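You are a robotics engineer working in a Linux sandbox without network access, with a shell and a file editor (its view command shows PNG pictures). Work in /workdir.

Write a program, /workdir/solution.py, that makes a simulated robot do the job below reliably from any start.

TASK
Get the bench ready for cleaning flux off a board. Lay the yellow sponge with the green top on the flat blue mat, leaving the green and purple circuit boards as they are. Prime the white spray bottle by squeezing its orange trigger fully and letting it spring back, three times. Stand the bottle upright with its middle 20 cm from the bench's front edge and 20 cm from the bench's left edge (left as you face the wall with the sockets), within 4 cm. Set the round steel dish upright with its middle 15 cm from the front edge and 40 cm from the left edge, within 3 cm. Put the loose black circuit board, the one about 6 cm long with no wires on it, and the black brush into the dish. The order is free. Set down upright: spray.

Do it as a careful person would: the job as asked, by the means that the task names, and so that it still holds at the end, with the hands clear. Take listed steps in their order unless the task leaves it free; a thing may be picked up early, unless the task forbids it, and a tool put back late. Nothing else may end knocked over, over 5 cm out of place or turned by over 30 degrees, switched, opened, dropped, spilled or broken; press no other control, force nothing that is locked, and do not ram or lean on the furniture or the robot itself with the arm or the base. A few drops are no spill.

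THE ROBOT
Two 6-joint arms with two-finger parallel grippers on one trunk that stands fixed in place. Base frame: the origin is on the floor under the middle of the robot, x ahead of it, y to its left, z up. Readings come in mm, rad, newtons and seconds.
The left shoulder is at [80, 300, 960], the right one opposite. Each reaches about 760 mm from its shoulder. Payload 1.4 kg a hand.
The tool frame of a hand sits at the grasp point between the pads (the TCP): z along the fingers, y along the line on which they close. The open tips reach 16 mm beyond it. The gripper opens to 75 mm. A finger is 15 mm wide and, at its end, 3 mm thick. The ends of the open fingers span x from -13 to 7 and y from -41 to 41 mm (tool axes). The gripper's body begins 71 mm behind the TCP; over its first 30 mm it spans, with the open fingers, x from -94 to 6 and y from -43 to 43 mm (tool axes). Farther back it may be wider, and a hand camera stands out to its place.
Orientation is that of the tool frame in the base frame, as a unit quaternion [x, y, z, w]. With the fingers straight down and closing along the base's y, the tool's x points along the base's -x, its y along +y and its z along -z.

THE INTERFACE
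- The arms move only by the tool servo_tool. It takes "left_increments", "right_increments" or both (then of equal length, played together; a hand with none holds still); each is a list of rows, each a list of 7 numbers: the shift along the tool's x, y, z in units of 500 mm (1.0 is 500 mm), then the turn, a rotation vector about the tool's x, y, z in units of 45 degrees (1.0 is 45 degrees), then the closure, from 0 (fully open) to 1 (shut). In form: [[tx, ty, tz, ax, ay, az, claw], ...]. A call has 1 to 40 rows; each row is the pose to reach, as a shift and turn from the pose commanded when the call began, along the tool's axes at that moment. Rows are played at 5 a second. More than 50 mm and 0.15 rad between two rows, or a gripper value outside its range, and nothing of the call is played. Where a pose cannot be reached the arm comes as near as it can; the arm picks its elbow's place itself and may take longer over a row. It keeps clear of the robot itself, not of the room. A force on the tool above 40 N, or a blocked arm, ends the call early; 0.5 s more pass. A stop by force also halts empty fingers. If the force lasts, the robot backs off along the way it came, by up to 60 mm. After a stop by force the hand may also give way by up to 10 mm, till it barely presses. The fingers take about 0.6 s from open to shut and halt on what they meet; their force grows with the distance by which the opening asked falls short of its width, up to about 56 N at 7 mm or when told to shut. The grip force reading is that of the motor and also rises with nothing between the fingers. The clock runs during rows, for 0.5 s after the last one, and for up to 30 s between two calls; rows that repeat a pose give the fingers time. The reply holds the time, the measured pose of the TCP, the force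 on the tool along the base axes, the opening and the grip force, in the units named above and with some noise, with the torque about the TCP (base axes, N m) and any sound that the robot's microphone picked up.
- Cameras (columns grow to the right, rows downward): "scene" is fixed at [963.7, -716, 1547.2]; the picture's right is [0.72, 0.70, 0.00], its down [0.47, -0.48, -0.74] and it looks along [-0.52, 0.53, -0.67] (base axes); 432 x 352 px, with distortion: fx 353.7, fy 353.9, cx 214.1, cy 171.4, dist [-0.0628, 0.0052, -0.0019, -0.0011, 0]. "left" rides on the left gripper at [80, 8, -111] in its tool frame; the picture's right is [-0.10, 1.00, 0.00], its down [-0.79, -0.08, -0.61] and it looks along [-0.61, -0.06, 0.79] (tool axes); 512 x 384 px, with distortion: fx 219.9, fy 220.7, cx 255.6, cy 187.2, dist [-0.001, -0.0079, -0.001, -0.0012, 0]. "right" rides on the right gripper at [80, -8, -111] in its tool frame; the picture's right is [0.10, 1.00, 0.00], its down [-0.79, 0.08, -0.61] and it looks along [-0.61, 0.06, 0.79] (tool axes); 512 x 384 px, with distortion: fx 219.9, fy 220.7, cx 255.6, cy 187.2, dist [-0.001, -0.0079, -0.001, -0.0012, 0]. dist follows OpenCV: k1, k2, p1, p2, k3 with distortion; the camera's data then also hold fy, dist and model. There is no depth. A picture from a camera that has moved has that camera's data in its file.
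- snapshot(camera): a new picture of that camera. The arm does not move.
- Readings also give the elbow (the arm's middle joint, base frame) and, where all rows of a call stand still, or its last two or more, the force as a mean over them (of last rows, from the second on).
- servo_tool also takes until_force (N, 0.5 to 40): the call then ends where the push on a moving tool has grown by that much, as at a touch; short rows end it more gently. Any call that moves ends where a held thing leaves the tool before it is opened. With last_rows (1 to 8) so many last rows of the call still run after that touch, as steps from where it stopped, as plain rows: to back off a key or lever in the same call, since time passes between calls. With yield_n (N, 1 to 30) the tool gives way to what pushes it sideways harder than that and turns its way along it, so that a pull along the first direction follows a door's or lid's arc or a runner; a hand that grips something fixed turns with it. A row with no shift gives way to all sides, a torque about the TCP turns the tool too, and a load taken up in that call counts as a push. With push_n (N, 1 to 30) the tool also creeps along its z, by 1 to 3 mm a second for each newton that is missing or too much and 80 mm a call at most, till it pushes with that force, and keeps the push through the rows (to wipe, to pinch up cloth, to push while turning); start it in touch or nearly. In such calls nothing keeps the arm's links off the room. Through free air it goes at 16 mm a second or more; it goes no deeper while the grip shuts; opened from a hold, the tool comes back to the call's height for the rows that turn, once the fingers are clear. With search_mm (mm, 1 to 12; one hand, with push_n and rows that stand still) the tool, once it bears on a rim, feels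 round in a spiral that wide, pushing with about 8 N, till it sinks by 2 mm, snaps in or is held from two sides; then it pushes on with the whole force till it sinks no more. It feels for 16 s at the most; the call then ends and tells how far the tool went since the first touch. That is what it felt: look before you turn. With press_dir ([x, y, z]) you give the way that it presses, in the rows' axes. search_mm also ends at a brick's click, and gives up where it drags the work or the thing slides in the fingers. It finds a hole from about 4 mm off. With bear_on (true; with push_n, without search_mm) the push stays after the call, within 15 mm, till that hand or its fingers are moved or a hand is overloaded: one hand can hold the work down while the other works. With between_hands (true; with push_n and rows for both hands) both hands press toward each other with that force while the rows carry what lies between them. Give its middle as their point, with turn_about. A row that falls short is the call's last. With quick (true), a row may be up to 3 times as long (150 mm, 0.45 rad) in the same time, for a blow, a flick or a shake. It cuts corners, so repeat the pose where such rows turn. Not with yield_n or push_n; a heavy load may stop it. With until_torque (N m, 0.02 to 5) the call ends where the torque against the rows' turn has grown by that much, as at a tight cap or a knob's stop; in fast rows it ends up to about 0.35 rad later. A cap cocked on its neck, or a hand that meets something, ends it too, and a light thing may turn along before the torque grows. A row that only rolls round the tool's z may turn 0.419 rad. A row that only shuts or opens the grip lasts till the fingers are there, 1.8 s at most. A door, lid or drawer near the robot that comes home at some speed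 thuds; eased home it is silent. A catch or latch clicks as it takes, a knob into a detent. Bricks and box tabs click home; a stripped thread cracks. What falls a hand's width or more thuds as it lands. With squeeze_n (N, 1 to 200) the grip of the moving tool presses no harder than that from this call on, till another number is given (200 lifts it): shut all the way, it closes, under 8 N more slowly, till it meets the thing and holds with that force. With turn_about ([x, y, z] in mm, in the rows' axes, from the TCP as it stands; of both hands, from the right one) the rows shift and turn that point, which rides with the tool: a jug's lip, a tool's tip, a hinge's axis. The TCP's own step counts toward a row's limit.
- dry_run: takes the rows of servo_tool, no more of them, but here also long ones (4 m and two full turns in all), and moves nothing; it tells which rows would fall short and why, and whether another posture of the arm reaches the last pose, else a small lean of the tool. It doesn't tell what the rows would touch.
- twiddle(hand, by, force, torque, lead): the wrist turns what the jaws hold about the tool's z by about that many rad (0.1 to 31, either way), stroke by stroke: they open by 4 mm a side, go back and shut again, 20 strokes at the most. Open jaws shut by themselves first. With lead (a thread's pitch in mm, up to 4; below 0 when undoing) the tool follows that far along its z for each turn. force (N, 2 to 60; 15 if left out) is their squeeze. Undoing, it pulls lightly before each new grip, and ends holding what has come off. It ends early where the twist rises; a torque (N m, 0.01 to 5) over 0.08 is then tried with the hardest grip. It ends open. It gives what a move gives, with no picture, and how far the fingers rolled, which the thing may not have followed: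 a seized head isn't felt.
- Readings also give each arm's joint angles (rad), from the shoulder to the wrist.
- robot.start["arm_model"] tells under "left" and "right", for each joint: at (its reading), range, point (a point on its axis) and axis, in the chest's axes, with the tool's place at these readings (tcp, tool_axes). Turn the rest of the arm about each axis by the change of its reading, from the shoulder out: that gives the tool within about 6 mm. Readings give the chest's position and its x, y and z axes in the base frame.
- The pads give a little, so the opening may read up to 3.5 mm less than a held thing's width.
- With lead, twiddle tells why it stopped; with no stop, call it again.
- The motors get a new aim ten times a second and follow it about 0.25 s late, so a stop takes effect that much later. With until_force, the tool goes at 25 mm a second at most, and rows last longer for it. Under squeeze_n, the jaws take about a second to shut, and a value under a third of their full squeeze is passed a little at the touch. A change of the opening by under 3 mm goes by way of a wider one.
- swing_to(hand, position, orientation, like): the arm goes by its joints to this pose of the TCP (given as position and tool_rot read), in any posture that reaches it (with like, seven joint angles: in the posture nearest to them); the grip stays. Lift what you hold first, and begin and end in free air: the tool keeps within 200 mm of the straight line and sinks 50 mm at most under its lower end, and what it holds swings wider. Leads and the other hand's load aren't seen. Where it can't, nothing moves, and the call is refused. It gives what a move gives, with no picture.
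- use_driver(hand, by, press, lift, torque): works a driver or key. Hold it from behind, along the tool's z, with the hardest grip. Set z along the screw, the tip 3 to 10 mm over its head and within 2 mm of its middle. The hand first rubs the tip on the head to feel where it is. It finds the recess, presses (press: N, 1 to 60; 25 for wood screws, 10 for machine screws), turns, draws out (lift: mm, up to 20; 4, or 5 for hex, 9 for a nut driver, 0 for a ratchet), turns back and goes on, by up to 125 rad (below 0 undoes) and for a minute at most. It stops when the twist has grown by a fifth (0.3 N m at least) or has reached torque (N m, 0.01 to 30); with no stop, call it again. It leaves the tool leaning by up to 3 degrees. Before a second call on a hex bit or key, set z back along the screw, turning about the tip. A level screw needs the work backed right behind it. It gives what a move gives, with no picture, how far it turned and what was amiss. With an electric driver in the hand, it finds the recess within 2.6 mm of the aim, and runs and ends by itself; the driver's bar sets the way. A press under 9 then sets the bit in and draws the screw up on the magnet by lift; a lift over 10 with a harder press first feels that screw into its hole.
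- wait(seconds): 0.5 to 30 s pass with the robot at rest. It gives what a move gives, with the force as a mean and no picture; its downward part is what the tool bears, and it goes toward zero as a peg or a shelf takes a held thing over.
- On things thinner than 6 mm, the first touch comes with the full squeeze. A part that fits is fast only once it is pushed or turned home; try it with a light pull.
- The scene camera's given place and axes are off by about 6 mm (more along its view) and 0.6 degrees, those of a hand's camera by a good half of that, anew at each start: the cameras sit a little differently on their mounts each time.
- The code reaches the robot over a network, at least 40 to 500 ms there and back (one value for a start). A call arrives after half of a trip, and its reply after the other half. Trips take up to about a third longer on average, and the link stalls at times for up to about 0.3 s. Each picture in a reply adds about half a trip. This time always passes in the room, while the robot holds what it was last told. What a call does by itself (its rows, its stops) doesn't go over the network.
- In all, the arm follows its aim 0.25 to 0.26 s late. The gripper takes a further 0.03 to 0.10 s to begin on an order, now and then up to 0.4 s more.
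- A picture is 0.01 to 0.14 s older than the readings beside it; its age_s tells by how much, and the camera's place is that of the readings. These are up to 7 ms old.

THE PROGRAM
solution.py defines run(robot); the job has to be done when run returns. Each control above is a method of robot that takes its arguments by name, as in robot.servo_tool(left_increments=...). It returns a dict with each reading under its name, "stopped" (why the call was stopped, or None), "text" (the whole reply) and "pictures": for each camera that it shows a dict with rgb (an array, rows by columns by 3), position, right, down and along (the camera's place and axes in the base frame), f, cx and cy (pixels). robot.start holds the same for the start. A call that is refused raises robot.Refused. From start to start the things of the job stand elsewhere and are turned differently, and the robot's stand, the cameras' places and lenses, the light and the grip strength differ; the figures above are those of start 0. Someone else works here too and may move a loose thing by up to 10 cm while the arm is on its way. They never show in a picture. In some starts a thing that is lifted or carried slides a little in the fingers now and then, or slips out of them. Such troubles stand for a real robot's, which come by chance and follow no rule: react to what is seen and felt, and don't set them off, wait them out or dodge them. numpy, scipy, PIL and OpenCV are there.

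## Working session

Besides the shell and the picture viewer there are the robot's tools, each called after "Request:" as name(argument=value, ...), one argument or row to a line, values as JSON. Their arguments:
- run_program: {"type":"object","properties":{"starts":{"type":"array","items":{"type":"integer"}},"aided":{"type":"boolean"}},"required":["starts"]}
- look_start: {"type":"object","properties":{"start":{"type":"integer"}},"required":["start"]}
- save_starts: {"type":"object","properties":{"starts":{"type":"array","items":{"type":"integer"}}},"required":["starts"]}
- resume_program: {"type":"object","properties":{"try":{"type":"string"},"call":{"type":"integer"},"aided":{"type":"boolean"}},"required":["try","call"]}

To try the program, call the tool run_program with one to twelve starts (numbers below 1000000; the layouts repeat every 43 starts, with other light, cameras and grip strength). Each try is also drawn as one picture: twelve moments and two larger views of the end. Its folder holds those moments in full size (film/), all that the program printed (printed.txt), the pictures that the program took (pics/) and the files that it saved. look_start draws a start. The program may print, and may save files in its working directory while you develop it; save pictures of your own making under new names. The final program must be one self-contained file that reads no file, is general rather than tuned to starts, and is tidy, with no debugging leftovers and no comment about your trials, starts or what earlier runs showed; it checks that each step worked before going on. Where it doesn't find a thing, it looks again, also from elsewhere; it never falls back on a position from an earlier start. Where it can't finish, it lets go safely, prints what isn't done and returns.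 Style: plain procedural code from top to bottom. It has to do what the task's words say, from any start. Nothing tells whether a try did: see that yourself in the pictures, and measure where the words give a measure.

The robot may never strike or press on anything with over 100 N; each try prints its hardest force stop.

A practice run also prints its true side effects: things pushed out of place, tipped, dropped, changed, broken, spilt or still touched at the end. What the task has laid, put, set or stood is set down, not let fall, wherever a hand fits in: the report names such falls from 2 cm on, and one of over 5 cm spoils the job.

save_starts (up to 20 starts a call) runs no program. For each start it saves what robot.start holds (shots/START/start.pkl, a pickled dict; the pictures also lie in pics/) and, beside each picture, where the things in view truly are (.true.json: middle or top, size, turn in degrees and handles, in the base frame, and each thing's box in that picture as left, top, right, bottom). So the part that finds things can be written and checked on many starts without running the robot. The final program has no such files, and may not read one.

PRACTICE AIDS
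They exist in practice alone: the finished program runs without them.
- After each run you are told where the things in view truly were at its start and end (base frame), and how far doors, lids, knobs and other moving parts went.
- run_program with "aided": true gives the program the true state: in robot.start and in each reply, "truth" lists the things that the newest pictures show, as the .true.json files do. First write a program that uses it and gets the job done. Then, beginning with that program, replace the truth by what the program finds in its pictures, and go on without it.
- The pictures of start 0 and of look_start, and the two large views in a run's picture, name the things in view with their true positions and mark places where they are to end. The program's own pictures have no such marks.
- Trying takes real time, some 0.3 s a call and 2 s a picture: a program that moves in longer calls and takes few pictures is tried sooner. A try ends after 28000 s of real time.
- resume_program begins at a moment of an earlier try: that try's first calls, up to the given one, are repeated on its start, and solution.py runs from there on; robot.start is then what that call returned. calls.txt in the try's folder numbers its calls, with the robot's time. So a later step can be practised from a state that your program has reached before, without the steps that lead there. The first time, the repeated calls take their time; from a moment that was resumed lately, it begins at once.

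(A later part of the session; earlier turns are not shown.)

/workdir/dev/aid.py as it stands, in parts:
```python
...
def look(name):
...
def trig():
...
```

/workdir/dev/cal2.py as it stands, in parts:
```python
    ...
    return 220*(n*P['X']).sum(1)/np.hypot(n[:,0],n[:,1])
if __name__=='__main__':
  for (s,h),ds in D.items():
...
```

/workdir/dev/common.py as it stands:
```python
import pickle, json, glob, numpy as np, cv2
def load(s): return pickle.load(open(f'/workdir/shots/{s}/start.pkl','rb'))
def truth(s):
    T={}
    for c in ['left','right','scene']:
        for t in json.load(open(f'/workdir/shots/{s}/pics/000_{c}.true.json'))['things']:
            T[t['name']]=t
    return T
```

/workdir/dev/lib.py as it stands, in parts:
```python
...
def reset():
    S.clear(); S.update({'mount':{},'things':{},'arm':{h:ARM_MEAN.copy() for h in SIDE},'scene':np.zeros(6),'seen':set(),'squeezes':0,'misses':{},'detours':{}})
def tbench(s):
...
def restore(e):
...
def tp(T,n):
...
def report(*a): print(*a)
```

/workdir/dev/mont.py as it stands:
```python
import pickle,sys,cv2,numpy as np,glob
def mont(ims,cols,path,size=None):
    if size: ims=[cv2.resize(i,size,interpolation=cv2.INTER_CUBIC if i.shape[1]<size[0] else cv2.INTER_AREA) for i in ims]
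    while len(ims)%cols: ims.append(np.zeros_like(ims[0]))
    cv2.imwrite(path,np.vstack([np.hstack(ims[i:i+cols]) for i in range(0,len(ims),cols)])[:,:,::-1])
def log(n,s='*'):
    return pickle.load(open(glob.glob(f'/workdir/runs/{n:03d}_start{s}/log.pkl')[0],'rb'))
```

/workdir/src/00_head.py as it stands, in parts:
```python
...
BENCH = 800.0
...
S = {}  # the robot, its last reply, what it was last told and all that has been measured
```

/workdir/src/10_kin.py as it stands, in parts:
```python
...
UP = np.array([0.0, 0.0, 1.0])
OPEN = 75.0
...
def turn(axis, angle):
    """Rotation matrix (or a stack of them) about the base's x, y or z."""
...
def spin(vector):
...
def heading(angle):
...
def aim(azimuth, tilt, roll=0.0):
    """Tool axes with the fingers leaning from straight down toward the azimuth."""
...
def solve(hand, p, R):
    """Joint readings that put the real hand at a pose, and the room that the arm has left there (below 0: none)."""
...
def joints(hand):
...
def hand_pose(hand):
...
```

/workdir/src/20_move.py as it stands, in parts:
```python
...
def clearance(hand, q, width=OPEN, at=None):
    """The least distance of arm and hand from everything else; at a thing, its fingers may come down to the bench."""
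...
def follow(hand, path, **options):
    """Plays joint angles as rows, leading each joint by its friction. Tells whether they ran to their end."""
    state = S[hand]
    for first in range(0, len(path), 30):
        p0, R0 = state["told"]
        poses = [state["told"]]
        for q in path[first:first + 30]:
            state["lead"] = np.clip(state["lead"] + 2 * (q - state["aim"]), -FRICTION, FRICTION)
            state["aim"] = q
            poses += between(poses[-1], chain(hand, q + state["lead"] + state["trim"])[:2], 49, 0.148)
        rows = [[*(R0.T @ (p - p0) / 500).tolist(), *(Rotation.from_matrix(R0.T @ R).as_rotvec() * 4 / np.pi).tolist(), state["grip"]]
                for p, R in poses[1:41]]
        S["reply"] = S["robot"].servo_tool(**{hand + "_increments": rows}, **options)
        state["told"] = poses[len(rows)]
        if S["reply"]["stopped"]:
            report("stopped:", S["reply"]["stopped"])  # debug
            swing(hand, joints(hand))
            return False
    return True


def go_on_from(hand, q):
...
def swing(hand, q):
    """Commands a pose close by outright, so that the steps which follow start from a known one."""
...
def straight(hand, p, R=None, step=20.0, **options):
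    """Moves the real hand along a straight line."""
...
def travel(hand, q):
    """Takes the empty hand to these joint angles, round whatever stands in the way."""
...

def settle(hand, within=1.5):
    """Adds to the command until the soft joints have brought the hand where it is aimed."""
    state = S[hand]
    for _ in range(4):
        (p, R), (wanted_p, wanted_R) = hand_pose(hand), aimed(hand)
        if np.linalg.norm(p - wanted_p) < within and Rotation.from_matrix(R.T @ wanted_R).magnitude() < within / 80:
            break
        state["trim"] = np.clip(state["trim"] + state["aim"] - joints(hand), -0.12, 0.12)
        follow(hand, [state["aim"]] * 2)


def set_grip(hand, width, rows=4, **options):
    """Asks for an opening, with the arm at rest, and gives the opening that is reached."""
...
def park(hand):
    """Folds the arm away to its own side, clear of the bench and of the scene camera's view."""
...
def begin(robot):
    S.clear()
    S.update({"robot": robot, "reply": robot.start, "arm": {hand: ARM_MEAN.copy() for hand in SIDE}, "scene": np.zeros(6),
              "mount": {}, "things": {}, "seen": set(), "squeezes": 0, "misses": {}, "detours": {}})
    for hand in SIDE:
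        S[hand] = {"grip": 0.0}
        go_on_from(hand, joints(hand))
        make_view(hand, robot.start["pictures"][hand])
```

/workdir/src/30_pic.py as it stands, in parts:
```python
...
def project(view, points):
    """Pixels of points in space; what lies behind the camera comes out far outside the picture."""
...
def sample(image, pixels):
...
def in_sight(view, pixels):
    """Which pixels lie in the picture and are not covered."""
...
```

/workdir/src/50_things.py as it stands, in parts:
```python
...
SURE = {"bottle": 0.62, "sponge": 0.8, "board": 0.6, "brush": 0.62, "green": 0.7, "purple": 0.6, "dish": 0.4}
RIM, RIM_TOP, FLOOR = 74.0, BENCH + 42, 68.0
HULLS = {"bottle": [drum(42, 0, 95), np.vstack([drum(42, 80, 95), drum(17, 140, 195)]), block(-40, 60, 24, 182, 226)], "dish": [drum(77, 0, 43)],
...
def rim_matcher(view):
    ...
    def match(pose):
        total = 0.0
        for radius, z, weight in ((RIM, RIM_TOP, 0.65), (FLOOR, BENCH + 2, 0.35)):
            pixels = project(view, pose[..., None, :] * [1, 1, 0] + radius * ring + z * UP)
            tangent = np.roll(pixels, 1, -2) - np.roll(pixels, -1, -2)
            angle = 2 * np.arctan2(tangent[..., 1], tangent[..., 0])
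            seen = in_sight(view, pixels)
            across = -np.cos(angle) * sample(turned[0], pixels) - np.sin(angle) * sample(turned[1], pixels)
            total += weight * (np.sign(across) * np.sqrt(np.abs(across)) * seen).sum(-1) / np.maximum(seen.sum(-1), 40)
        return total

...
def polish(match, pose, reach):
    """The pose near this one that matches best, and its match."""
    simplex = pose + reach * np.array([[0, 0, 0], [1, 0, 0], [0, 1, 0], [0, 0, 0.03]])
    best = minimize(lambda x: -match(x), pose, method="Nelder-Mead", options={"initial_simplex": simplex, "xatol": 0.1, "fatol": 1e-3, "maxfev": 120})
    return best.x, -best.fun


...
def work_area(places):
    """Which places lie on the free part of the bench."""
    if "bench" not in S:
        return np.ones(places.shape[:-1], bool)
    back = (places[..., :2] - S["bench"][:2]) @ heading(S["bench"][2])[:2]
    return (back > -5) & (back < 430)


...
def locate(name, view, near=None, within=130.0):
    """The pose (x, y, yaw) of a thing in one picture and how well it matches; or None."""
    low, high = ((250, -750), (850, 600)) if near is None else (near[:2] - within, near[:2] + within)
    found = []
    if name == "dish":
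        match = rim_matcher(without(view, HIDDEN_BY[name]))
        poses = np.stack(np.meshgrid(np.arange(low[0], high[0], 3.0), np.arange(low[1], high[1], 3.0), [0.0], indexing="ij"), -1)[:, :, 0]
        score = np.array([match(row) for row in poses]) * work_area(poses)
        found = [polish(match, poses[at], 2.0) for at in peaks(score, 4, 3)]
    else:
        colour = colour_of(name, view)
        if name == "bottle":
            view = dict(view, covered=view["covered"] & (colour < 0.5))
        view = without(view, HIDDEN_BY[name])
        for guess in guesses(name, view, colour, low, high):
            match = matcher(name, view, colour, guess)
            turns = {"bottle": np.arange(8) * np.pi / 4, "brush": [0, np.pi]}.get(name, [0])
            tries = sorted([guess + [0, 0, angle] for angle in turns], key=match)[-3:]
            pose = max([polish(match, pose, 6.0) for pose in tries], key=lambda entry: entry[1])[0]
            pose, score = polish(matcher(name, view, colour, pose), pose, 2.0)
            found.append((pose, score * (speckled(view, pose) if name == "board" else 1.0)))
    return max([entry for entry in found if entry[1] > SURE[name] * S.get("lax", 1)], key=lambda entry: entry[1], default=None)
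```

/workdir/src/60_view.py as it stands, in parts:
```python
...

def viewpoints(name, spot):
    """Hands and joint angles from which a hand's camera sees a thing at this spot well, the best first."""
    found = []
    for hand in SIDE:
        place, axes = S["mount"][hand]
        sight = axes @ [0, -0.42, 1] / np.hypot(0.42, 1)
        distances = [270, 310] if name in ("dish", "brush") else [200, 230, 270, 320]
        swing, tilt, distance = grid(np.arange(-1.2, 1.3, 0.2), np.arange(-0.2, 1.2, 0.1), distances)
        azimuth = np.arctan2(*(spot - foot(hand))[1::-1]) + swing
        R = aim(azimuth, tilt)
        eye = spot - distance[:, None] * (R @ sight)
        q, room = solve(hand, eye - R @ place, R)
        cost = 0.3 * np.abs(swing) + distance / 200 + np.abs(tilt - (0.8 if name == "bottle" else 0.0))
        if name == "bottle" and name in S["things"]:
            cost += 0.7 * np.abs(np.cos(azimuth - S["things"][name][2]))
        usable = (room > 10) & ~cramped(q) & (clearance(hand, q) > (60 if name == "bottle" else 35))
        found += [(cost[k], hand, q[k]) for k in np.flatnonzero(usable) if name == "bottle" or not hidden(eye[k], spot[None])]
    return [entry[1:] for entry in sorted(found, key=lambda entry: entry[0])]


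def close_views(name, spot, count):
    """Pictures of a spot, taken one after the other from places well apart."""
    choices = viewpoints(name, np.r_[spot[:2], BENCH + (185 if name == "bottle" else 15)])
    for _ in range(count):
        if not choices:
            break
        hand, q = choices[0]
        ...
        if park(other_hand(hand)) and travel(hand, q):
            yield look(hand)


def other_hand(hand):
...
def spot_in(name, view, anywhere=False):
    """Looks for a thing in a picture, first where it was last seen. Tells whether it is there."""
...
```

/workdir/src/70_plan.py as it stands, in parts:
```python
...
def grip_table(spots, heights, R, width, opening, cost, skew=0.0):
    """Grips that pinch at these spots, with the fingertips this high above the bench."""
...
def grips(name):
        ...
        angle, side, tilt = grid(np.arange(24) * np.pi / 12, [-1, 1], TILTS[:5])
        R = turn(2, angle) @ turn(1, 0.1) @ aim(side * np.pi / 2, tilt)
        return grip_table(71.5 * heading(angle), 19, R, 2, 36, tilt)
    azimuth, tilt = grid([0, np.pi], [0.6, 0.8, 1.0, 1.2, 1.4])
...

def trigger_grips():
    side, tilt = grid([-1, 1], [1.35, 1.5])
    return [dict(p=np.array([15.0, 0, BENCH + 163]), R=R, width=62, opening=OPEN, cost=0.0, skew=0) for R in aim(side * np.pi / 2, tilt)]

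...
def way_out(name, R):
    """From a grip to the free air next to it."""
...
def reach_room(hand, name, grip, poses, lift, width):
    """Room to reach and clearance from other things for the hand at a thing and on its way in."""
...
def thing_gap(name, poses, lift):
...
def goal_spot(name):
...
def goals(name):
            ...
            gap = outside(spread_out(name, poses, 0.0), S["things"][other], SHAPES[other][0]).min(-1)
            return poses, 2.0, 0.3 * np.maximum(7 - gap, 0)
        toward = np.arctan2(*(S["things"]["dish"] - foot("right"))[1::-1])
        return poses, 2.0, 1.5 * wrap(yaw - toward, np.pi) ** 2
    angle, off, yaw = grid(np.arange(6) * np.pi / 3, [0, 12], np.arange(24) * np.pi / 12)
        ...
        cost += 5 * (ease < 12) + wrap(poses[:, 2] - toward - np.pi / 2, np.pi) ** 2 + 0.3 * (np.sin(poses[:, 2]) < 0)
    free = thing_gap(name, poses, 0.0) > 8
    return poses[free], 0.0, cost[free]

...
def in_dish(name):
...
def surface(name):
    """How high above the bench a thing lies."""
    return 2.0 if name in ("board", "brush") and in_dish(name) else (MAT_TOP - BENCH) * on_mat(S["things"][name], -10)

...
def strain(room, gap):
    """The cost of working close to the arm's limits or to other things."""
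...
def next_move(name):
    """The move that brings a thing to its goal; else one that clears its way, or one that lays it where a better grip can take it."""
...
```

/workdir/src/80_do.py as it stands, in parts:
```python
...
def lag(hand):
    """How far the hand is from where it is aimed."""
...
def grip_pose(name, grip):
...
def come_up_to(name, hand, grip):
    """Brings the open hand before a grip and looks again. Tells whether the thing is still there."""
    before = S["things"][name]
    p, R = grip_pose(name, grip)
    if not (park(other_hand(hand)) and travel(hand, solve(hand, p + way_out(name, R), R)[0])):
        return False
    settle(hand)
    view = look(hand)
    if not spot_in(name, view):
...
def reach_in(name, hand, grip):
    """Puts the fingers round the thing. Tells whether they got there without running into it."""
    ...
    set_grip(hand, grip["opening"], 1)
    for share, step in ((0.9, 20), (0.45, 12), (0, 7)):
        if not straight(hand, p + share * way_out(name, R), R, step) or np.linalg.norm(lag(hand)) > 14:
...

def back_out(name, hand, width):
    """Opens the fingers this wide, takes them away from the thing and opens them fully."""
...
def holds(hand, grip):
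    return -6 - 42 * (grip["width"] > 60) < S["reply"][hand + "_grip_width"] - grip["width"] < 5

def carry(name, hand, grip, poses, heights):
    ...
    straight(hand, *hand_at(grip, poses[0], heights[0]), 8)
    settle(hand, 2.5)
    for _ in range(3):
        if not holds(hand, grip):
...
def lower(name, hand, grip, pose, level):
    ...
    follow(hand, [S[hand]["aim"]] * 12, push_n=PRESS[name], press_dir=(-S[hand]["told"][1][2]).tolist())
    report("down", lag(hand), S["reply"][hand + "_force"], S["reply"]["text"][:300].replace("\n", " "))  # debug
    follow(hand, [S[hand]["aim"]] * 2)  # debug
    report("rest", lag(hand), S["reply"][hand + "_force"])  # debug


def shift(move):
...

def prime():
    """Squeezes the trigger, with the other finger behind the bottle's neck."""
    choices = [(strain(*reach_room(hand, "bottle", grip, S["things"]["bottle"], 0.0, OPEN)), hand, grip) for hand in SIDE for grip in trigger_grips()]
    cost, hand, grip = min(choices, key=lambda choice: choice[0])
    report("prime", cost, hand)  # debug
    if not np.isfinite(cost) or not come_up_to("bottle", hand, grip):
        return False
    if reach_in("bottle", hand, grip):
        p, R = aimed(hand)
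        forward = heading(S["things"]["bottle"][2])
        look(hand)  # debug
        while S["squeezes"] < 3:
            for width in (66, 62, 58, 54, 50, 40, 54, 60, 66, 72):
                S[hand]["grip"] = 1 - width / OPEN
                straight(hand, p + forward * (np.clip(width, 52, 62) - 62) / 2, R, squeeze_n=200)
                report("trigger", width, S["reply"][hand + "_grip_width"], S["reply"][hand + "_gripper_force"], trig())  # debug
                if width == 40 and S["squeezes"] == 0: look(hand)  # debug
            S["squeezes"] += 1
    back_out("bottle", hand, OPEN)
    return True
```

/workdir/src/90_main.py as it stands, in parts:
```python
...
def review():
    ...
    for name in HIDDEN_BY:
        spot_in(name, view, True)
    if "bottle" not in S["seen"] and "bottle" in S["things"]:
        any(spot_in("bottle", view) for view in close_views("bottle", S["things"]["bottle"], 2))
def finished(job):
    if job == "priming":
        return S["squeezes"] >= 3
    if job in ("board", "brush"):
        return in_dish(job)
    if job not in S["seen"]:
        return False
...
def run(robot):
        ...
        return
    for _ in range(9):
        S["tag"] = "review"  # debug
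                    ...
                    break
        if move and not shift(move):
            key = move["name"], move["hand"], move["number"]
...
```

View /workdir/dev/a.png

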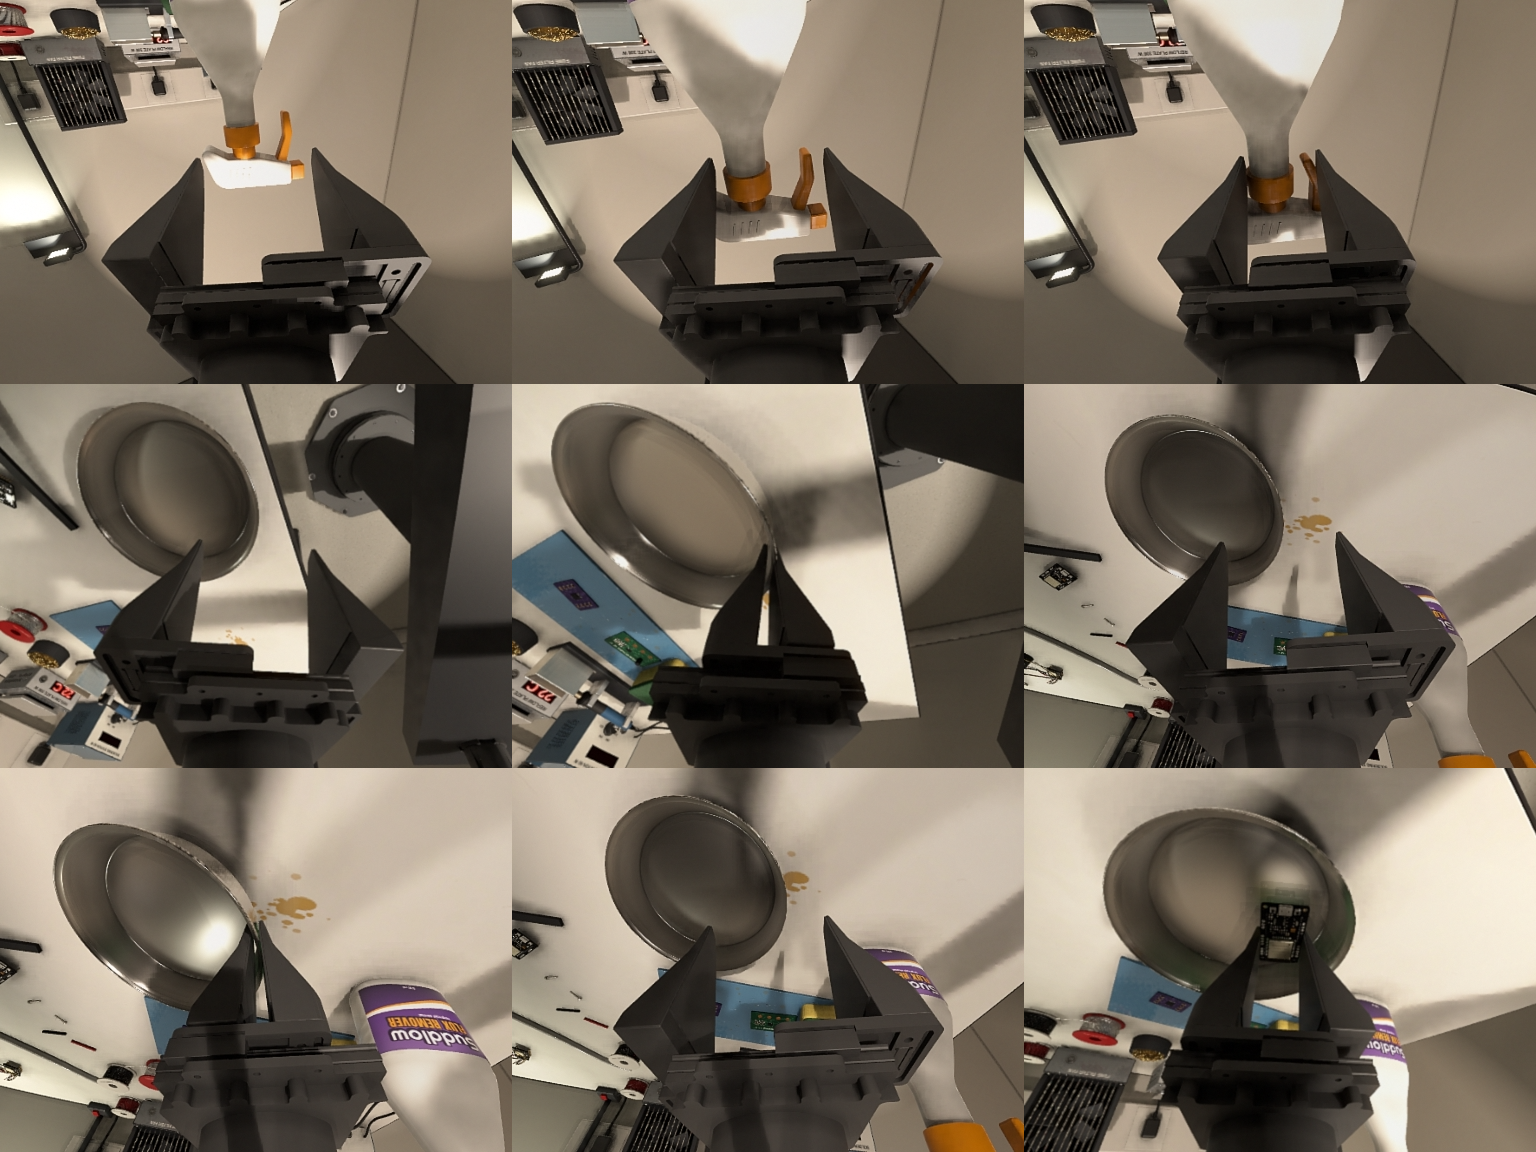

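```bash
cd /workdir/dev; cat > t3.py <<'E'
from lib import *
def edge(view):
    gray = cv2.GaussianBlur(np.log(view["rgb"].mean(2) + 15), (0, 0), 0.7)
    slope = np.stack([cv2.Sobel(gray, cv2.CV_32F, 1, 0) / 8, cv2.Sobel(gray, cv2.CV_32F, 0, 1) / 8])
    slope /= np.hypot(*slope) + 0.04
    turned = [cv2.GaussianBlur(image, (0, 0), 0.7) for image in (slope[0] ** 2 - slope[1] ** 2, 2 * slope[0] * slope[1])]
    ring = heading(np.arange(90) * np.pi / 45)
    def m(c,r,z,R=np.eye(3)):
        pixels=project(view,np.r_[c[:2],BENCH]+(r*ring+z*UP)@R.T+(c[2] if len(c)>2 else 0)*UP)
        t = np.roll(pixels, 1, -2) - np.roll(pixels, -1, -2);a = 2 * np.arctan2(t[..., 1], t[..., 0]);seen = in_sight(view, pixels)
        x = -np.cos(a) * sample(turned[0], pixels) - np.sin(a) * sample(turned[1], pixels)
        return (np.sign(x)*np.sqrt(np.abs(x))*seen).sum()/max(seen.sum(),40)
    return m
if __name__=='__main__':
    L=log(10,10)
    M=[]
    for k in (38,42,44,48,50):
        v=restore(L[k]);m=edge(v);c=locate('dish',v,S['things']['dish'])[0][:2];M.append((m,c))
        b=minimize(lambda x:-m(x[:2],74.5,42+x[2]),np.r_[c,0],method='Nelder-Mead',options={'initial_simplex':np.r_[c,0]+2*np.vstack([np.zeros(3),np.eye(3)])});print(k,c,b.x,b.fun,tp({t['name']:t for t in L[k]['truth']},'dish'))
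    for k in (43,49):
        v=restore(L[k]);m=edge(v);p,R=hand_pose(v['name']);best=None
        for t in range(60):
            x0=np.r_[(p+71*R[:,1]*np.random.choice([-1,1]))[:2]+np.random.randn(2)*4,np.random.uniform(0,20),np.random.randn(2)*8]
            f=lambda x:-m(x[:3],74.5,42,spin([x[3]/70,x[4]/70,0]))
            b=minimize(f,x0,method='Nelder-Mead',options={'initial_simplex':x0+3*np.vstack([np.zeros(5),np.eye(5)]),'maxfev':300})
            if best is None or b.fun<best.fun: best=b
        print(k,best.x[:3],best.x[3:]/70,best.fun,p,R[:,1],R[:,2])
    rs=np.arange(50,80,1.);zs=np.arange(-4,48,2.)
    A=np.array([[np.mean([m(c,r,z) for m,c in M]) for r in rs] for z in zs[::-1]])
    print('   ',' '.join('%2d'%r for r in rs))
    for z,row in zip(zs[::-1],A): print('%3d'%z,' '.join('%2d'%max(0,100*x) for x in row))
E
python3 t3.py
```

```text
38 [ 367.98 -239.56] [ 368.93 -240.34   -1.81] -0.6232170735215651 [ 364.   -241.     -1.31]
42 [ 367.3  -242.38] [ 363.39 -243.55    1.97] -0.7677285632970192 [ 364.   -243.     -1.22]
44 [ 408.07 -109.26] [ 407.77 -109.24    0.08] -0.744397480608201 [ 407.   -110.     -1.34]
48 [ 409.83 -114.67] [ 410.73 -114.26   -1.44] -0.6674639344034177 [ 407.   -110.     -1.34]
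50 [426.15 -85.69] [426.5  -85.13   0.85] -0.7911051662523683 [428.   -81.    -1.27]
43 [ 406.93 -102.1    24.61] [0.05 0.24] -0.5884680454041026 [362.63 -68.04 853.91] [-0.86  0.5  -0.11] [ 0.08 -0.09 -0.99]
49 [433.14 -91.59   3.05] [0.17 0.06] -0.7332634803302572 [412.42 -29.6  849.69] [-0.26  0.96 -0.11] [ 0.02 -0.11 -0.99]
    50 51 52 53 54 55 56 57 58 59 60 61 62 63 64 65 66 67 68 69 70 71 72 73 74 75 76 77 78 79
 46 15 15 16 16 16 16 17 17 17 19 22 24 25 27 29 32 34 37 42 46 50 54 54 50 47 41 33 26 23 20
 44 17 17 16 17 16 16 16 16 17 18 19 21 22 25 28 30 32 35 38 41 46 52 55 59 60 52 39 30 25 19
 42 18 18 18 18 17 17 16 17 17 18 19 19 20 22 25 28 31 35 36 38 42 46 50 57 66 64 52 41 31 20
 40 20 20 19 19 19 18 18 18 18 17 18 19 19 21 23 24 28 33 35 38 42 43 43 50 58 64 64 57 42 26
 38 22 22 21 20 20 19 19 19 19 18 18 18 20 21 22 23 26 28 31 36 42 44 43 44 49 54 61 64 54 38
 36 24 23 23 22 21 21 21 21 20 20 20 19 20 22 23 24 26 27 27 31 37 42 45 45 42 46 54 58 55 46
 34 25 24 24 24 23 23 23 23 22 22 21 20 21 22 23 24 26 27 26 28 32 37 42 43 42 44 48 50 49 44
 32 26 25 25 25 24 24 25 24 23 23 23 23 23 23 25 26 27 27 26 27 30 34 37 38 39 43 45 45 43 41
 30 26 27 26 26 25 25 26 25 25 25 25 26 26 26 26 27 28 28 27 27 29 32 33 34 36 40 41 40 39 38
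 28 26 27 27 27 26 26 26 26 27 28 28 28 29 28 29 30 29 28 27 28 30 31 30 31 35 37 36 34 33 34
 26 25 26 27 27 27 27 27 27 28 29 30 31 31 31 32 33 32 30 29 29 30 30 29 31 33 34 32 30 29 29
 24 24 25 26 27 27 27 28 29 29 30 32 34 34 34 35 36 34 32 31 31 30 28 28 31 33 32 29 27 26 26
 22 23 24 24 25 26 27 28 29 31 32 34 36 35 36 38 38 37 35 35 34 31 27 27 30 31 30 27 25 25 24
 20 21 23 23 24 23 24 26 29 31 34 37 38 38 39 41 40 39 38 38 37 32 28 27 29 29 28 24 23 24 23
 18 20 20 21 22 22 22 23 26 31 35 39 41 41 42 43 42 41 40 40 38 34 30 29 30 29 26 23 21 22 22
 16 20 20 19 20 20 21 21 23 28 34 39 43 45 46 46 46 44 42 41 39 35 32 31 31 29 26 23 21 21 21
 14 20 19 19 19 19 19 19 20 25 32 38 43 46 49 51 50 47 44 42 39 36 34 33 32 29 27 24 22 21 19
 12 19 19 18 19 18 18 18 20 23 28 35 41 46 49 54 56 53 48 44 40 37 35 34 32 29 27 25 23 21 20
 10 18 17 18 19 18 17 18 20 22 25 30 37 44 49 54 57 57 53 47 42 38 37 35 32 29 27 25 24 22 21
  8 16 16 17 18 17 17 19 21 23 25 28 33 39 47 55 57 57 55 52 47 42 39 36 33 30 27 25 24 23 21
  6 15 15 16 16 16 17 19 22 24 26 29 31 36 44 51 55 56 55 53 50 46 43 39 34 31 28 25 24 23 21
  4 15 15 15 14 15 16 19 22 24 27 29 31 35 42 47 50 53 54 54 51 48 46 42 37 33 29 26 24 22 21
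  2 15 15 14 13 14 16 19 22 25 27 29 32 37 42 45 46 47 50 52 51 48 47 44 41 37 32 28 25 23 21
  0 14 14 13 13 14 16 19 22 25 27 29 32 38 42 44 45 45 46 48 48 48 47 45 42 39 36 32 28 25 22
 -2 13 13 13 13 14 16 19 22 24 26 28 33 38 42 44 44 44 44 44 44 45 46 45 43 40 37 34 32 28 24
 -4 11 12 12 13 14 17 19 22 23 26 29 34 38 41 43 44 43 43 42 41 41 42 42 42 41 38 35 33 31 28
```

```bash
cd /workdir; python3 - <<'E'
def sub(f,a,b,c=1):
    s=open(f).read(); assert a in s,(f,a); open(f,'w').write(s.replace(a,b,c))
sub('src/50_things.py','RIM, RIM_TOP, FLOOR = 74.0, BENCH + 42, 68.0','RIM, RIM_TOP, FLOOR, FLOOR_TOP = 74.3, BENCH + 42, 65.5, BENCH + 10\nIN_DISH = {"board": 13.0, "brush": 21.0}  # how high above the bench they come to lie in the dish')
sub('src/50_things.py','(FLOOR, BENCH + 2, 0.35)','(FLOOR, FLOOR_TOP, 0.35)')
sub('src/50_things.py','return (back > -5) & (back < 430)','return (back > 10) & (back < 430)')
sub('src/70_plan.py','turn(1, 0.1) @ aim(side * np.pi / 2, tilt)\n        return grip_table(71.5 * heading(angle), 19, R, 2, 36, tilt)','turn(1, 0.3) @ aim(side * np.pi / 2, tilt)\n        return grip_table(69.5 * heading(angle), 20, R, 3, 36, tilt)')
sub('src/70_plan.py','return poses, 2.0, 0.3 * np.maximum(7 - gap, 0)','return poses, IN_DISH[name], 0.3 * np.maximum(7 - gap, 0)')
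sub('src/70_plan.py','return poses, 2.0, 1.5 *','return poses, IN_DISH[name], 1.5 *')
sub('src/70_plan.py','return 2.0 if name in ("board", "brush") and in_dish(name)','return IN_DISH[name] if name in IN_DISH and in_dish(name)')
sub('src/70_plan.py','''    return [dict(p=np.array([15.0, 0, BENCH + 163]), R=R, width=62, opening=OPEN, cost=0.0, skew=0) for R in aim(side * np.pi / 2, tilt)]''',
'''    return [dict(p=[13, 0, BENCH + 163] + 6 * R[:, 2], R=R, width=62, opening=OPEN, cost=1.5 - t, skew=0)
            for R, t in zip(aim(side * np.pi / 2, tilt), tilt)]''')
sub('src/70_plan.py','''    free = thing_gap(name, poses, 0.0) > 8
''','''        cost += 1.5 * (heading(poses[:, 2]) @ S["scene axis"] > 0.88 * np.linalg.norm(S["scene axis"][:2]))
    free = thing_gap(name, poses, 0.0) > 8
''')
sub('src/70_plan.py','''        cost += 1.5 * (heading(poses[:, 2]) @ S["scene axis"] > 0.88 * np.linalg.norm(S["scene axis"][:2]))
''','''        cost += 1.5 * (np.cos(poses[:, 2] - np.arctan2(*(goal_spot(name) - S["eye"])[1::-1])) > 0.88)
''')
sub('src/20_move.py','"mount": {}, "things"','"eye": np.array(robot.start["pictures"]["scene"]["position"], float), "mount": {}, "things"')
sub('src/20_move.py','''            swing(hand, joints(hand))
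            return False''','''            go_on_from(hand, joints(hand))
            return False''')
sub('src/20_move.py','''def settle(hand, within=1.5):''','''def settle(hand, within=1.5, tries=4):''')
sub('src/20_move.py','''    for _ in range(4):
        (p, R), (wanted''','''    for _ in range(tries):
        (p, R), (wanted''')
sub('src/60_view.py','def viewpoints(name, spot):','def viewpoints(name, spot, rather):')
sub('src/60_view.py','(0.8 if name == "bottle" else 0.0))','(0.8 if name == "bottle" else 0.0)) - (hand == rather)')
sub('src/60_view.py','def close_views(name, spot, count):','def close_views(name, spot, count, rather=None):')
sub('src/60_view.py','(185 if name == "bottle" else 15)])','(185 if name == "bottle" else 15)], rather)')
s=open('src/80_do.py').read()
a=s.index('def prime(')
s=s[:a]+'''def prime():
    """Squeezes the trigger, with the other finger behind the bottle's neck, and counts the full strokes."""
    choices = [(grip["cost"] + strain(*reach_room(hand, "bottle", grip, S["things"]["bottle"], 0.0, OPEN)), hand, grip)
               for hand in SIDE for grip in trigger_grips()]
    cost, hand, grip = min(choices, key=lambda choice: choice[0])
    report("prime", cost, hand)  # debug
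    if not np.isfinite(cost) or not come_up_to("bottle", hand, grip):
        return False
    if reach_in("bottle", hand, grip):
        look(hand)  # debug
        while S["squeezes"] < 3:
            squeezed = set_grip(hand, 0, 5, squeeze_n=25)
            report("trigger", squeezed, S["reply"][hand + "_gripper_force"], trig(), lag(hand))  # debug
            set_grip(hand, 55, 1)
            pushes_back = S["reply"][hand + "_gripper_force"] > 1.5
            report("trigger", S["reply"][hand + "_grip_width"], S["reply"][hand + "_gripper_force"], trig())  # debug
            set_grip(hand, OPEN, 5)
            if not (43 < squeezed < 50.5 and pushes_back):
                break
            S["squeezes"] += 1
    back_out("bottle", hand, OPEN)
    return S["squeezes"] >= 3
'''
s=s.replace('''    before = S["things"][name]
    p, R = grip_pose(name, grip)
''','''    if name == "bottle":
        any(spot_in(name, view) for view in close_views(name, S["things"][name], 1, hand))
    before = S["things"][name]
    p, R = grip_pose(name, grip)
''')
s=s.replace('''    if not (park(other_hand(hand)) and travel(hand, solve(hand, p + way_out(name, R), R)[0])):
        return False
    settle(hand)
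''','''    q, room = solve(hand, p + way_out(name, R), R)
    if room < 0 or clearance(hand, q) < 0 or not (park(other_hand(hand)) and travel(hand, q)):
        return False
''')
a=s.index('    for share, step in');b=s.index('def back_out')
s=s[:a]+'''    for share, step in ((0.6, 12), (0, 7)):
        if not straight(hand, p + share * way_out(name, R), R, step):
            return False
        report("in", lag(hand))  # debug
        settle(hand, 1.5, 3 if share else 2)
        if np.linalg.norm(lag(hand)) > 7:
            report("blocked", lag(hand))  # debug
            return False
    return True


'''+s[b:]
s=s.replace('''    report("down", lag(hand), S["reply"][hand + "_force"], S["reply"]["text"][:300].replace("\\n", " "))  # debug
    follow(hand, [S[hand]["aim"]] * 2)  # debug
    report("rest", lag(hand), S["reply"][hand + "_force"])  # debug
''','''    report("down", lag(hand), S["reply"][hand + "_force"])  # debug
''')
s=s.replace('''    settle(hand, 2.5)
''','''    settle(hand, 3, 2)
''').replace('''            settle(hand)
            return holds''','''            settle(hand, 2.5, 2)
            return holds''')
s=s.replace('- grip["width"] < 5','- grip["width"] < 6')
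open('src/80_do.py','w').write(s)
s=open('src/90_main.py').read()
a=s.index('        if job == "priming":\n            for view');b=s.index('        if move and not shift')
s=s[:a]+'''        if job == "priming":
            prime()
            continue
        move = next_move(job)
'''+s[b:]
s=s.replace('''        spot_in(name, view, True)
''','''        if not (name in IN_DISH and in_dish(name)):
            spot_in(name, view, True)
    if in_dish("board") or in_dish("brush"):
        S["tag"] = "inside"  # debug
        for view in close_views("dish", S["things"]["dish"], 2):
            spot_in("dish", view)
''')
s=s.replace('range(9)','range(11)')
open('src/90_main.py','w').write(s)
E
sed -i "s/'seen':set()/'eye':np.array([963.7,-716,1547.]),'seen':set()/" dev/lib.py
cat > dev/tr.sh <<'E'
for d in /workdir/runs/$(printf %03d $1)_start${2:-*}; do echo "== $d"; grep -Ev "${3:- (in|opened|above) }" $d/trace.txt | cut -c1-${4:-170}; cat $d/printed.txt | tail -n 8; done
E
sh dev/mk.sh
```

```text
(no output)
```

Request:
run_program(
  starts=[0,2,7,12,17,24],
  aided=true,
)

```text
start 0: the program ran to its end; ended at 531 s after 244 calls; force stops 0; side effects: none; picture: runs/011_start0/film.png
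truly, at the start (base frame, mm): sponge middle [513.0, 57.0, 816.0]; blue heat-proof board middle [725.0, -20.0, 802.0], turned -90.0 degrees; flux remover spray middle [636.0, 261.0, 912.0], turned -128.0 degrees; flux remover spray trigger middle [655.0, 285.0, 980.0], turned to -0.0 degrees (shut 0.0, open 20.0); bench left corner top [550.0, 70.0, 800.0], turned -90.0 degrees; parts dish middle [473.0, -199.0, 821.0], turned 140.0 degrees; spare controller board middle [611.0, -364.0, 806.0], turned -51.0 degrees; flux brush middle [524.0, -516.0, 805.0], turned -134.0 degrees
truly, at the end (base frame, mm): sponge middle [707.0, 92.0, 820.0]; blue heat-proof board middle [726.0, -20.0, 802.0], turned -90.0 degrees; flux remover spray middle [579.0, 115.0, 912.0], turned -127.0 degrees; flux remover spray trigger middle [597.0, 140.0, 980.0], turned to -0.0 degrees (shut 0.0, open 20.0); bench left corner top [550.0, 70.0, 800.0], turned -90.0 degrees; parts dish middle [521.0, -101.0, 821.0], turned 124.0 degrees; spare controller board middle [518.0, -66.0, 820.0], turned 20.0 degrees; flux brush middle [521.0, -101.0, 837.0], turned -158.0 degrees; purple pasted board middle [715.0, -85.0, 806.0], turned -98.0 degrees; green power board middle [726.0, 20.0, 809.0], turned -84.0 degrees; M3 screw middle [714.0, -314.0, 803.0], turned -160.0 degrees; solder reel middle [850.0, -161.0, 814.0], turned -90.0 degrees; black shrink sleeve middle [795.0, -320.0, 802.0], turned 10.0 degrees; red shrink sleeve middle [820.0, -280.0, 802.0], turned -25.0 degrees; iron stand middle [850.0, 70.0, 825.0], turned -90.0 degrees; brass wool pot middle [890.0, -70.0, 816.0], turned -90.0 degrees
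truly, parts that move: flux remover spray trigger turns from 0 (shut) to 20 (open) degrees: -0 at the start, -0 to 20 on the way, -0 at the end; station heat dial turns from -80 (shut) to 80 (open) degrees: -80 at the start, -80 to -80 on the way, -80 at the end; station power key slides from 0 (shut) to 2 (open) mm: -0 at the start, -0 to -0 on the way, -0 at the end

start 2: the program ran to its end; ended at 633 s after 293 calls; force stops 0; side effects: none; picture: runs/011_start2/film.png
truly, at the start (base frame, mm): sponge middle [525.0, 63.0, 816.0]; blue heat-proof board middle [675.0, -20.0, 802.0], turned -90.0 degrees; flux remover spray middle [425.0, 209.0, 912.0], turned -1.0 degrees; flux remover spray trigger middle [394.0, 210.0, 980.0], turned to -0.0 degrees (shut 0.0, open 20.0); parts dish middle [459.0, -210.0, 821.0], turned 130.0 degrees; spare controller board middle [633.0, -193.0, 806.0], turned -21.0 degrees; flux brush middle [498.0, -402.0, 805.0], turned 15.0 degrees
truly, at the end (base frame, mm): sponge middle [656.0, 91.0, 820.0]; blue heat-proof board middle [675.0, -20.0, 802.0], turned -90.0 degrees; flux remover spray middle [531.0, 102.0, 912.0], turned -60.0 degrees; flux remover spray trigger middle [516.0, 129.0, 980.0], turned to -0.0 degrees (shut 0.0, open 20.0); bench left corner top [500.0, 70.0, 800.0], turned -90.0 degrees; parts dish middle [470.0, -100.0, 821.0], turned 127.0 degrees; spare controller board middle [460.0, -66.0, 820.0], turned 20.0 degrees; flux brush middle [498.0, -402.0, 805.0], turned 15.0 degrees; purple pasted board middle [665.0, -85.0, 806.0], turned -98.0 degrees; green power board middle [675.0, 20.0, 809.0], turned -84.0 degrees; M3 screw middle [664.0, -314.0, 803.0],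 turned -160.0 degrees; M3 screw middle [699.0, -291.0, 803.0], turned -50.0 degrees; solder reel middle [800.0, -161.0, 814.0], turned -90.0 degrees; iron stand middle [800.0, 70.0, 825.0], turned -90.0 degrees; red shrink sleeve middle [770.0, -280.0, 802.0], turned -25.0 degrees; soldering iron middle [800.0, 74.0, 840.0], turned -90.0 degrees
truly, parts that move: flux remover spray trigger turns from 0 (shut) to 20 (open) degrees: -0 at the start, -0 to 20 on the way, -0 at the end; station heat dial turns from -80 (shut) to 80 (open) degrees: -80 at the start, -80 to -80 on the way, -80 at the end; station power key slides from 0 (shut) to 2 (open) mm: -0 at the start, -0 to -0 on the way, -0 at the end

start 7: the program ran to its end; ended at 758 s after 339 calls; force stops 0; side effects: none; picture: runs/011_start7/film.png
truly, at the start (base frame, mm): sponge middle [445.0, 123.0, 816.0]; blue heat-proof board middle [675.0, 80.0, 802.0], turned -90.0 degrees; flux remover spray middle [442.0, 285.0, 912.0], turned 100.0 degrees; flux remover spray trigger middle [447.0, 254.0, 980.0], turned to -0.0 degrees (shut 0.0, open 20.0); bench left corner top [500.0, 170.0, 800.0], turned -90.0 degrees; parts dish middle [413.0, -163.0, 821.0], turned -1.0 degrees; spare controller board middle [566.0, -312.0, 806.0], turned 72.0 degrees; flux brush middle [475.0, -411.0, 805.0], turned 85.0 degrees
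truly, at the end (base frame, mm): sponge middle [624.0, 82.0, 820.0]; blue heat-proof board middle [692.0, 76.0, 802.0], turned -89.0 degrees; flux remover spray middle [532.0, 204.0, 912.0], turned 75.0 degrees; flux remover spray trigger middle [524.0, 175.0, 980.0], turned to -0.0 degrees (shut 0.0, open 20.0); bench left corner top [500.0, 170.0, 800.0], turned -90.0 degrees; parts dish middle [413.0, -163.0, 821.0], turned -1.0 degrees; spare controller board middle [566.0, -312.0, 806.0], turned 72.0 degrees; flux brush middle [475.0, -411.0, 805.0], turned 85.0 degrees; green power board middle [690.0, 116.0, 809.0], turned -83.0 degrees; purple pasted board middle [683.0, 11.0, 806.0], turned -97.0 degrees; soldering iron middle [800.0, 174.0, 840.0], turned -90.0 degrees; iron stand middle [800.0, 170.0, 825.0], turned -90.0 degrees; iron cord middle [755.0, 352.0, 806.0]; solder reel middle [800.0, -61.0, 814.0], turned -90.0 degrees; brass wool pot middle [840.0, 30.0, 816.0], turned -90.0 degrees
truly, parts that move: flux remover spray trigger turns from 0 (shut) to 20 (open) degrees: -0 at the start, -0 to 20 on the way, -0 at the end; hot plate power key slides from 0 (shut) to 2 (open) mm: -0 at the start, -0 to -0 on the way, -0 at the end; station heat dial turns from -80 (shut) to 80 (open) degrees: -80 at the start, -80 to -80 on the way, -80 at the end; station power key slides from 0 (shut) to 2 (open) mm: -0 at the start, -0 to -0 on the way, -0 at the end

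start 12: the program ran to its end; ended at 696 s after 320 calls; force stops 0; side effects: none; picture: runs/011_start12/film.png
truly, at the start (base frame, mm): sponge middle [364.0, 74.0, 816.0]; blue heat-proof board middle [675.0, 80.0, 802.0], turned -90.0 degrees; flux remover spray middle [519.0, 270.0, 912.0], turned -102.0 degrees; flux remover spray trigger middle [525.0, 300.0, 980.0], turned to -0.0 degrees (shut 0.0, open 20.0); bench left corner top [500.0, 170.0, 800.0], turned -90.0 degrees; parts dish middle [472.0, -190.0, 821.0], turned -175.0 degrees; spare controller board middle [675.0, -93.0, 806.0], turned 66.0 degrees; flux brush middle [457.0, -428.0, 805.0], turned -134.0 degrees; M3 screw middle [665.0, -214.0, 803.0], turned -160.0 degrees; black shrink sleeve middle [745.0, -220.0, 802.0], turned 10.0 degrees; red shrink sleeve middle [770.0, -180.0, 802.0], turned -25.0 degrees; purple pasted board middle [665.0, 15.0, 806.0], turned -98.0 degrees
truly, at the end (base frame, mm): sponge middle [650.0, 191.0, 820.0]; blue heat-proof board middle [675.0, 80.0, 802.0], turned -90.0 degrees; flux remover spray middle [524.0, 213.0, 912.0], turned -100.0 degrees; flux remover spray trigger middle [530.0, 243.0, 980.0], turned to -0.0 degrees (shut 0.0, open 20.0); bench left corner top [500.0, 170.0, 800.0], turned -90.0 degrees; parts dish middle [482.0, 10.0, 821.0], turned -172.0 degrees; spare controller board middle [510.0, -6.0, 820.0], turned 40.0 degrees; flux brush middle [482.0, 10.0, 838.0], turned -140.0 degrees; purple pasted board middle [665.0, 15.0, 806.0], turned -98.0 degrees; green power board middle [675.0, 120.0, 809.0], turned -84.0 degrees; solder reel middle [800.0, -61.0, 814.0], turned -90.0 degrees;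 red shrink sleeve middle [770.0, -180.0, 802.0], turned -25.0 degrees; black shrink sleeve middle [745.0, -220.0, 802.0], turned 10.0 degrees; brass wool pot middle [840.0, 30.0, 816.0], turned -90.0 degrees; iron stand middle [800.0, 170.0, 825.0], turned -90.0 degrees; soldering iron middle [800.0, 174.0, 840.0], turned -90.0 degrees
truly, parts that move: flux remover spray trigger turns from 0 (shut) to 20 (open) degrees: -0 at the start, -0 to 20 on the way, -0 at the end; station heat dial turns from -80 (shut) to 80 (open) degrees: -80 at the start, -80 to -80 on the way, -80 at the end

start 17: the program ran to its end; ended at 576 s after 302 calls; force stops 0; side effects: none; picture: runs/011_start17/film.png
truly, at the start (base frame, mm): sponge middle [533.0, 206.0, 816.0]; blue heat-proof board middle [725.0, 80.0, 802.0], turned -90.0 degrees; flux remover spray middle [419.0, 336.0, 912.0], turned -3.0 degrees; flux remover spray trigger middle [388.0, 338.0, 980.0], turned to -0.0 degrees (shut 0.0, open 20.0); bench left corner top [550.0, 170.0, 800.0], turned -90.0 degrees; parts dish middle [467.0, -82.0, 821.0], turned -105.0 degrees; spare controller board middle [653.0, -261.0, 806.0], turned 115.0 degrees; flux brush middle [427.0, -383.0, 805.0], turned -130.0 degrees; green power board middle [725.0, 120.0, 809.0], turned -84.0 degrees; iron cord middle [805.0, 352.0, 806.0]; purple pasted board middle [715.0, 15.0, 806.0], turned -98.0 degrees; soldering iron middle [850.0, 174.0, 840.0], turned -90.0 degrees; M3 screw middle [749.0, -191.0, 803.0], turned -50.0 degrees; iron stand middle [850.0, 170.0, 825.0], turned -90.0 degrees; black shrink sleeve middle [795.0, -220.0, 802.0], turned 10.0 degrees; red shrink sleeve middle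 [820.0, -180.0, 802.0], turned -25.0 degrees
truly, at the end (base frame, mm): sponge middle [711.0, 194.0, 820.0]; blue heat-proof board middle [726.0, 80.0, 802.0], turned -90.0 degrees; flux remover spray middle [583.0, 204.0, 912.0], turned -107.0 degrees; flux remover spray trigger middle [592.0, 233.0, 980.0], turned to -0.0 degrees (shut 0.0, open 20.0); bench left corner top [550.0, 170.0, 800.0], turned -90.0 degrees; parts dish middle [467.0, -82.0, 821.0], turned -105.0 degrees; spare controller board middle [653.0, -261.0, 806.0], turned 115.0 degrees; flux brush middle [427.0, -383.0, 805.0], turned -130.0 degrees; green power board middle [726.0, 120.0, 809.0], turned -84.0 degrees; purple pasted board middle [715.0, 15.0, 806.0], turned -98.0 degrees; iron cord middle [805.0, 352.0, 806.0]; soldering iron middle [850.0, 174.0, 840.0], turned -90.0 degrees; iron stand middle [850.0, 170.0, 825.0], turned -90.0 degrees
truly, parts that move: flux remover spray trigger turns from 0 (shut) to 20 (open) degrees: -0 at the start, -0 to 20 on the way, -0 at the end; station heat dial turns from -80 (shut) to 80 (open) degrees: -80 at the start, -80 to -80 on the way, -80 at the end

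start 24: the program ran to its end; ended at 481 s after 195 calls; force stops 0; side effects: spray tipped; picture: runs/011_start24/film.png
truly, at the start (base frame, mm): sponge middle [546.0, 44.0, 816.0]; blue heat-proof board middle [725.0, -20.0, 802.0], turned -90.0 degrees; flux remover spray middle [567.0, 160.0, 912.0], turned -172.0 degrees; flux remover spray trigger middle [598.0, 164.0, 980.0], turned to -0.0 degrees (shut 0.0, open 20.0); bench left corner top [550.0, 70.0, 800.0], turned -90.0 degrees; parts dish middle [481.0, -225.0, 821.0], turned 22.0 degrees; spare controller board middle [625.0, -238.0, 806.0], turned 10.0 degrees; flux brush middle [568.0, -438.0, 805.0], turned -36.0 degrees; iron cord middle [805.0, 252.0, 806.0]; green power board middle [725.0, 20.0, 809.0], turned -84.0 degrees
truly, at the end (base frame, mm): sponge middle [704.0, 87.0, 820.0]; blue heat-proof board middle [727.0, -21.0, 802.0], turned -91.0 degrees; flux remover spray middle [730.0, -236.0, 830.0], turned 107.0 degrees; flux remover spray trigger middle [804.0, -245.0, 834.0], turned to -0.0 degrees (shut 0.0, open 20.0); bench left corner top [550.0, 70.0, 800.0], turned -90.0 degrees; parts dish middle [481.0, -225.0, 821.0], turned 22.0 degrees; spare controller board middle [571.0, -353.0, 806.0], turned -39.0 degrees; flux brush middle [568.0, -438.0, 805.0], turned -36.0 degrees; black shrink sleeve middle [795.0, -320.0, 802.0], turned 10.0 degrees; red shrink sleeve middle [822.0, -275.0, 802.0], turned -25.0 degrees; purple pasted board middle [716.0, -86.0, 806.0], turned -99.0 degrees; black wire spool middle [900.0, -235.0, 814.0], turned -65.0 degrees; solder reel middle [851.0, -162.0, 814.0], turned -88.0 degrees
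truly, parts that move: flux remover spray trigger turns from 0 (shut) to 20 (open) degrees: -0 at the start, -0 to -0 on the way, -0 at the end; station heat dial turns from -80 (shut) to 80 (open) degrees: -80 at the start, -80 to -80 on the way, -80 at the end
```

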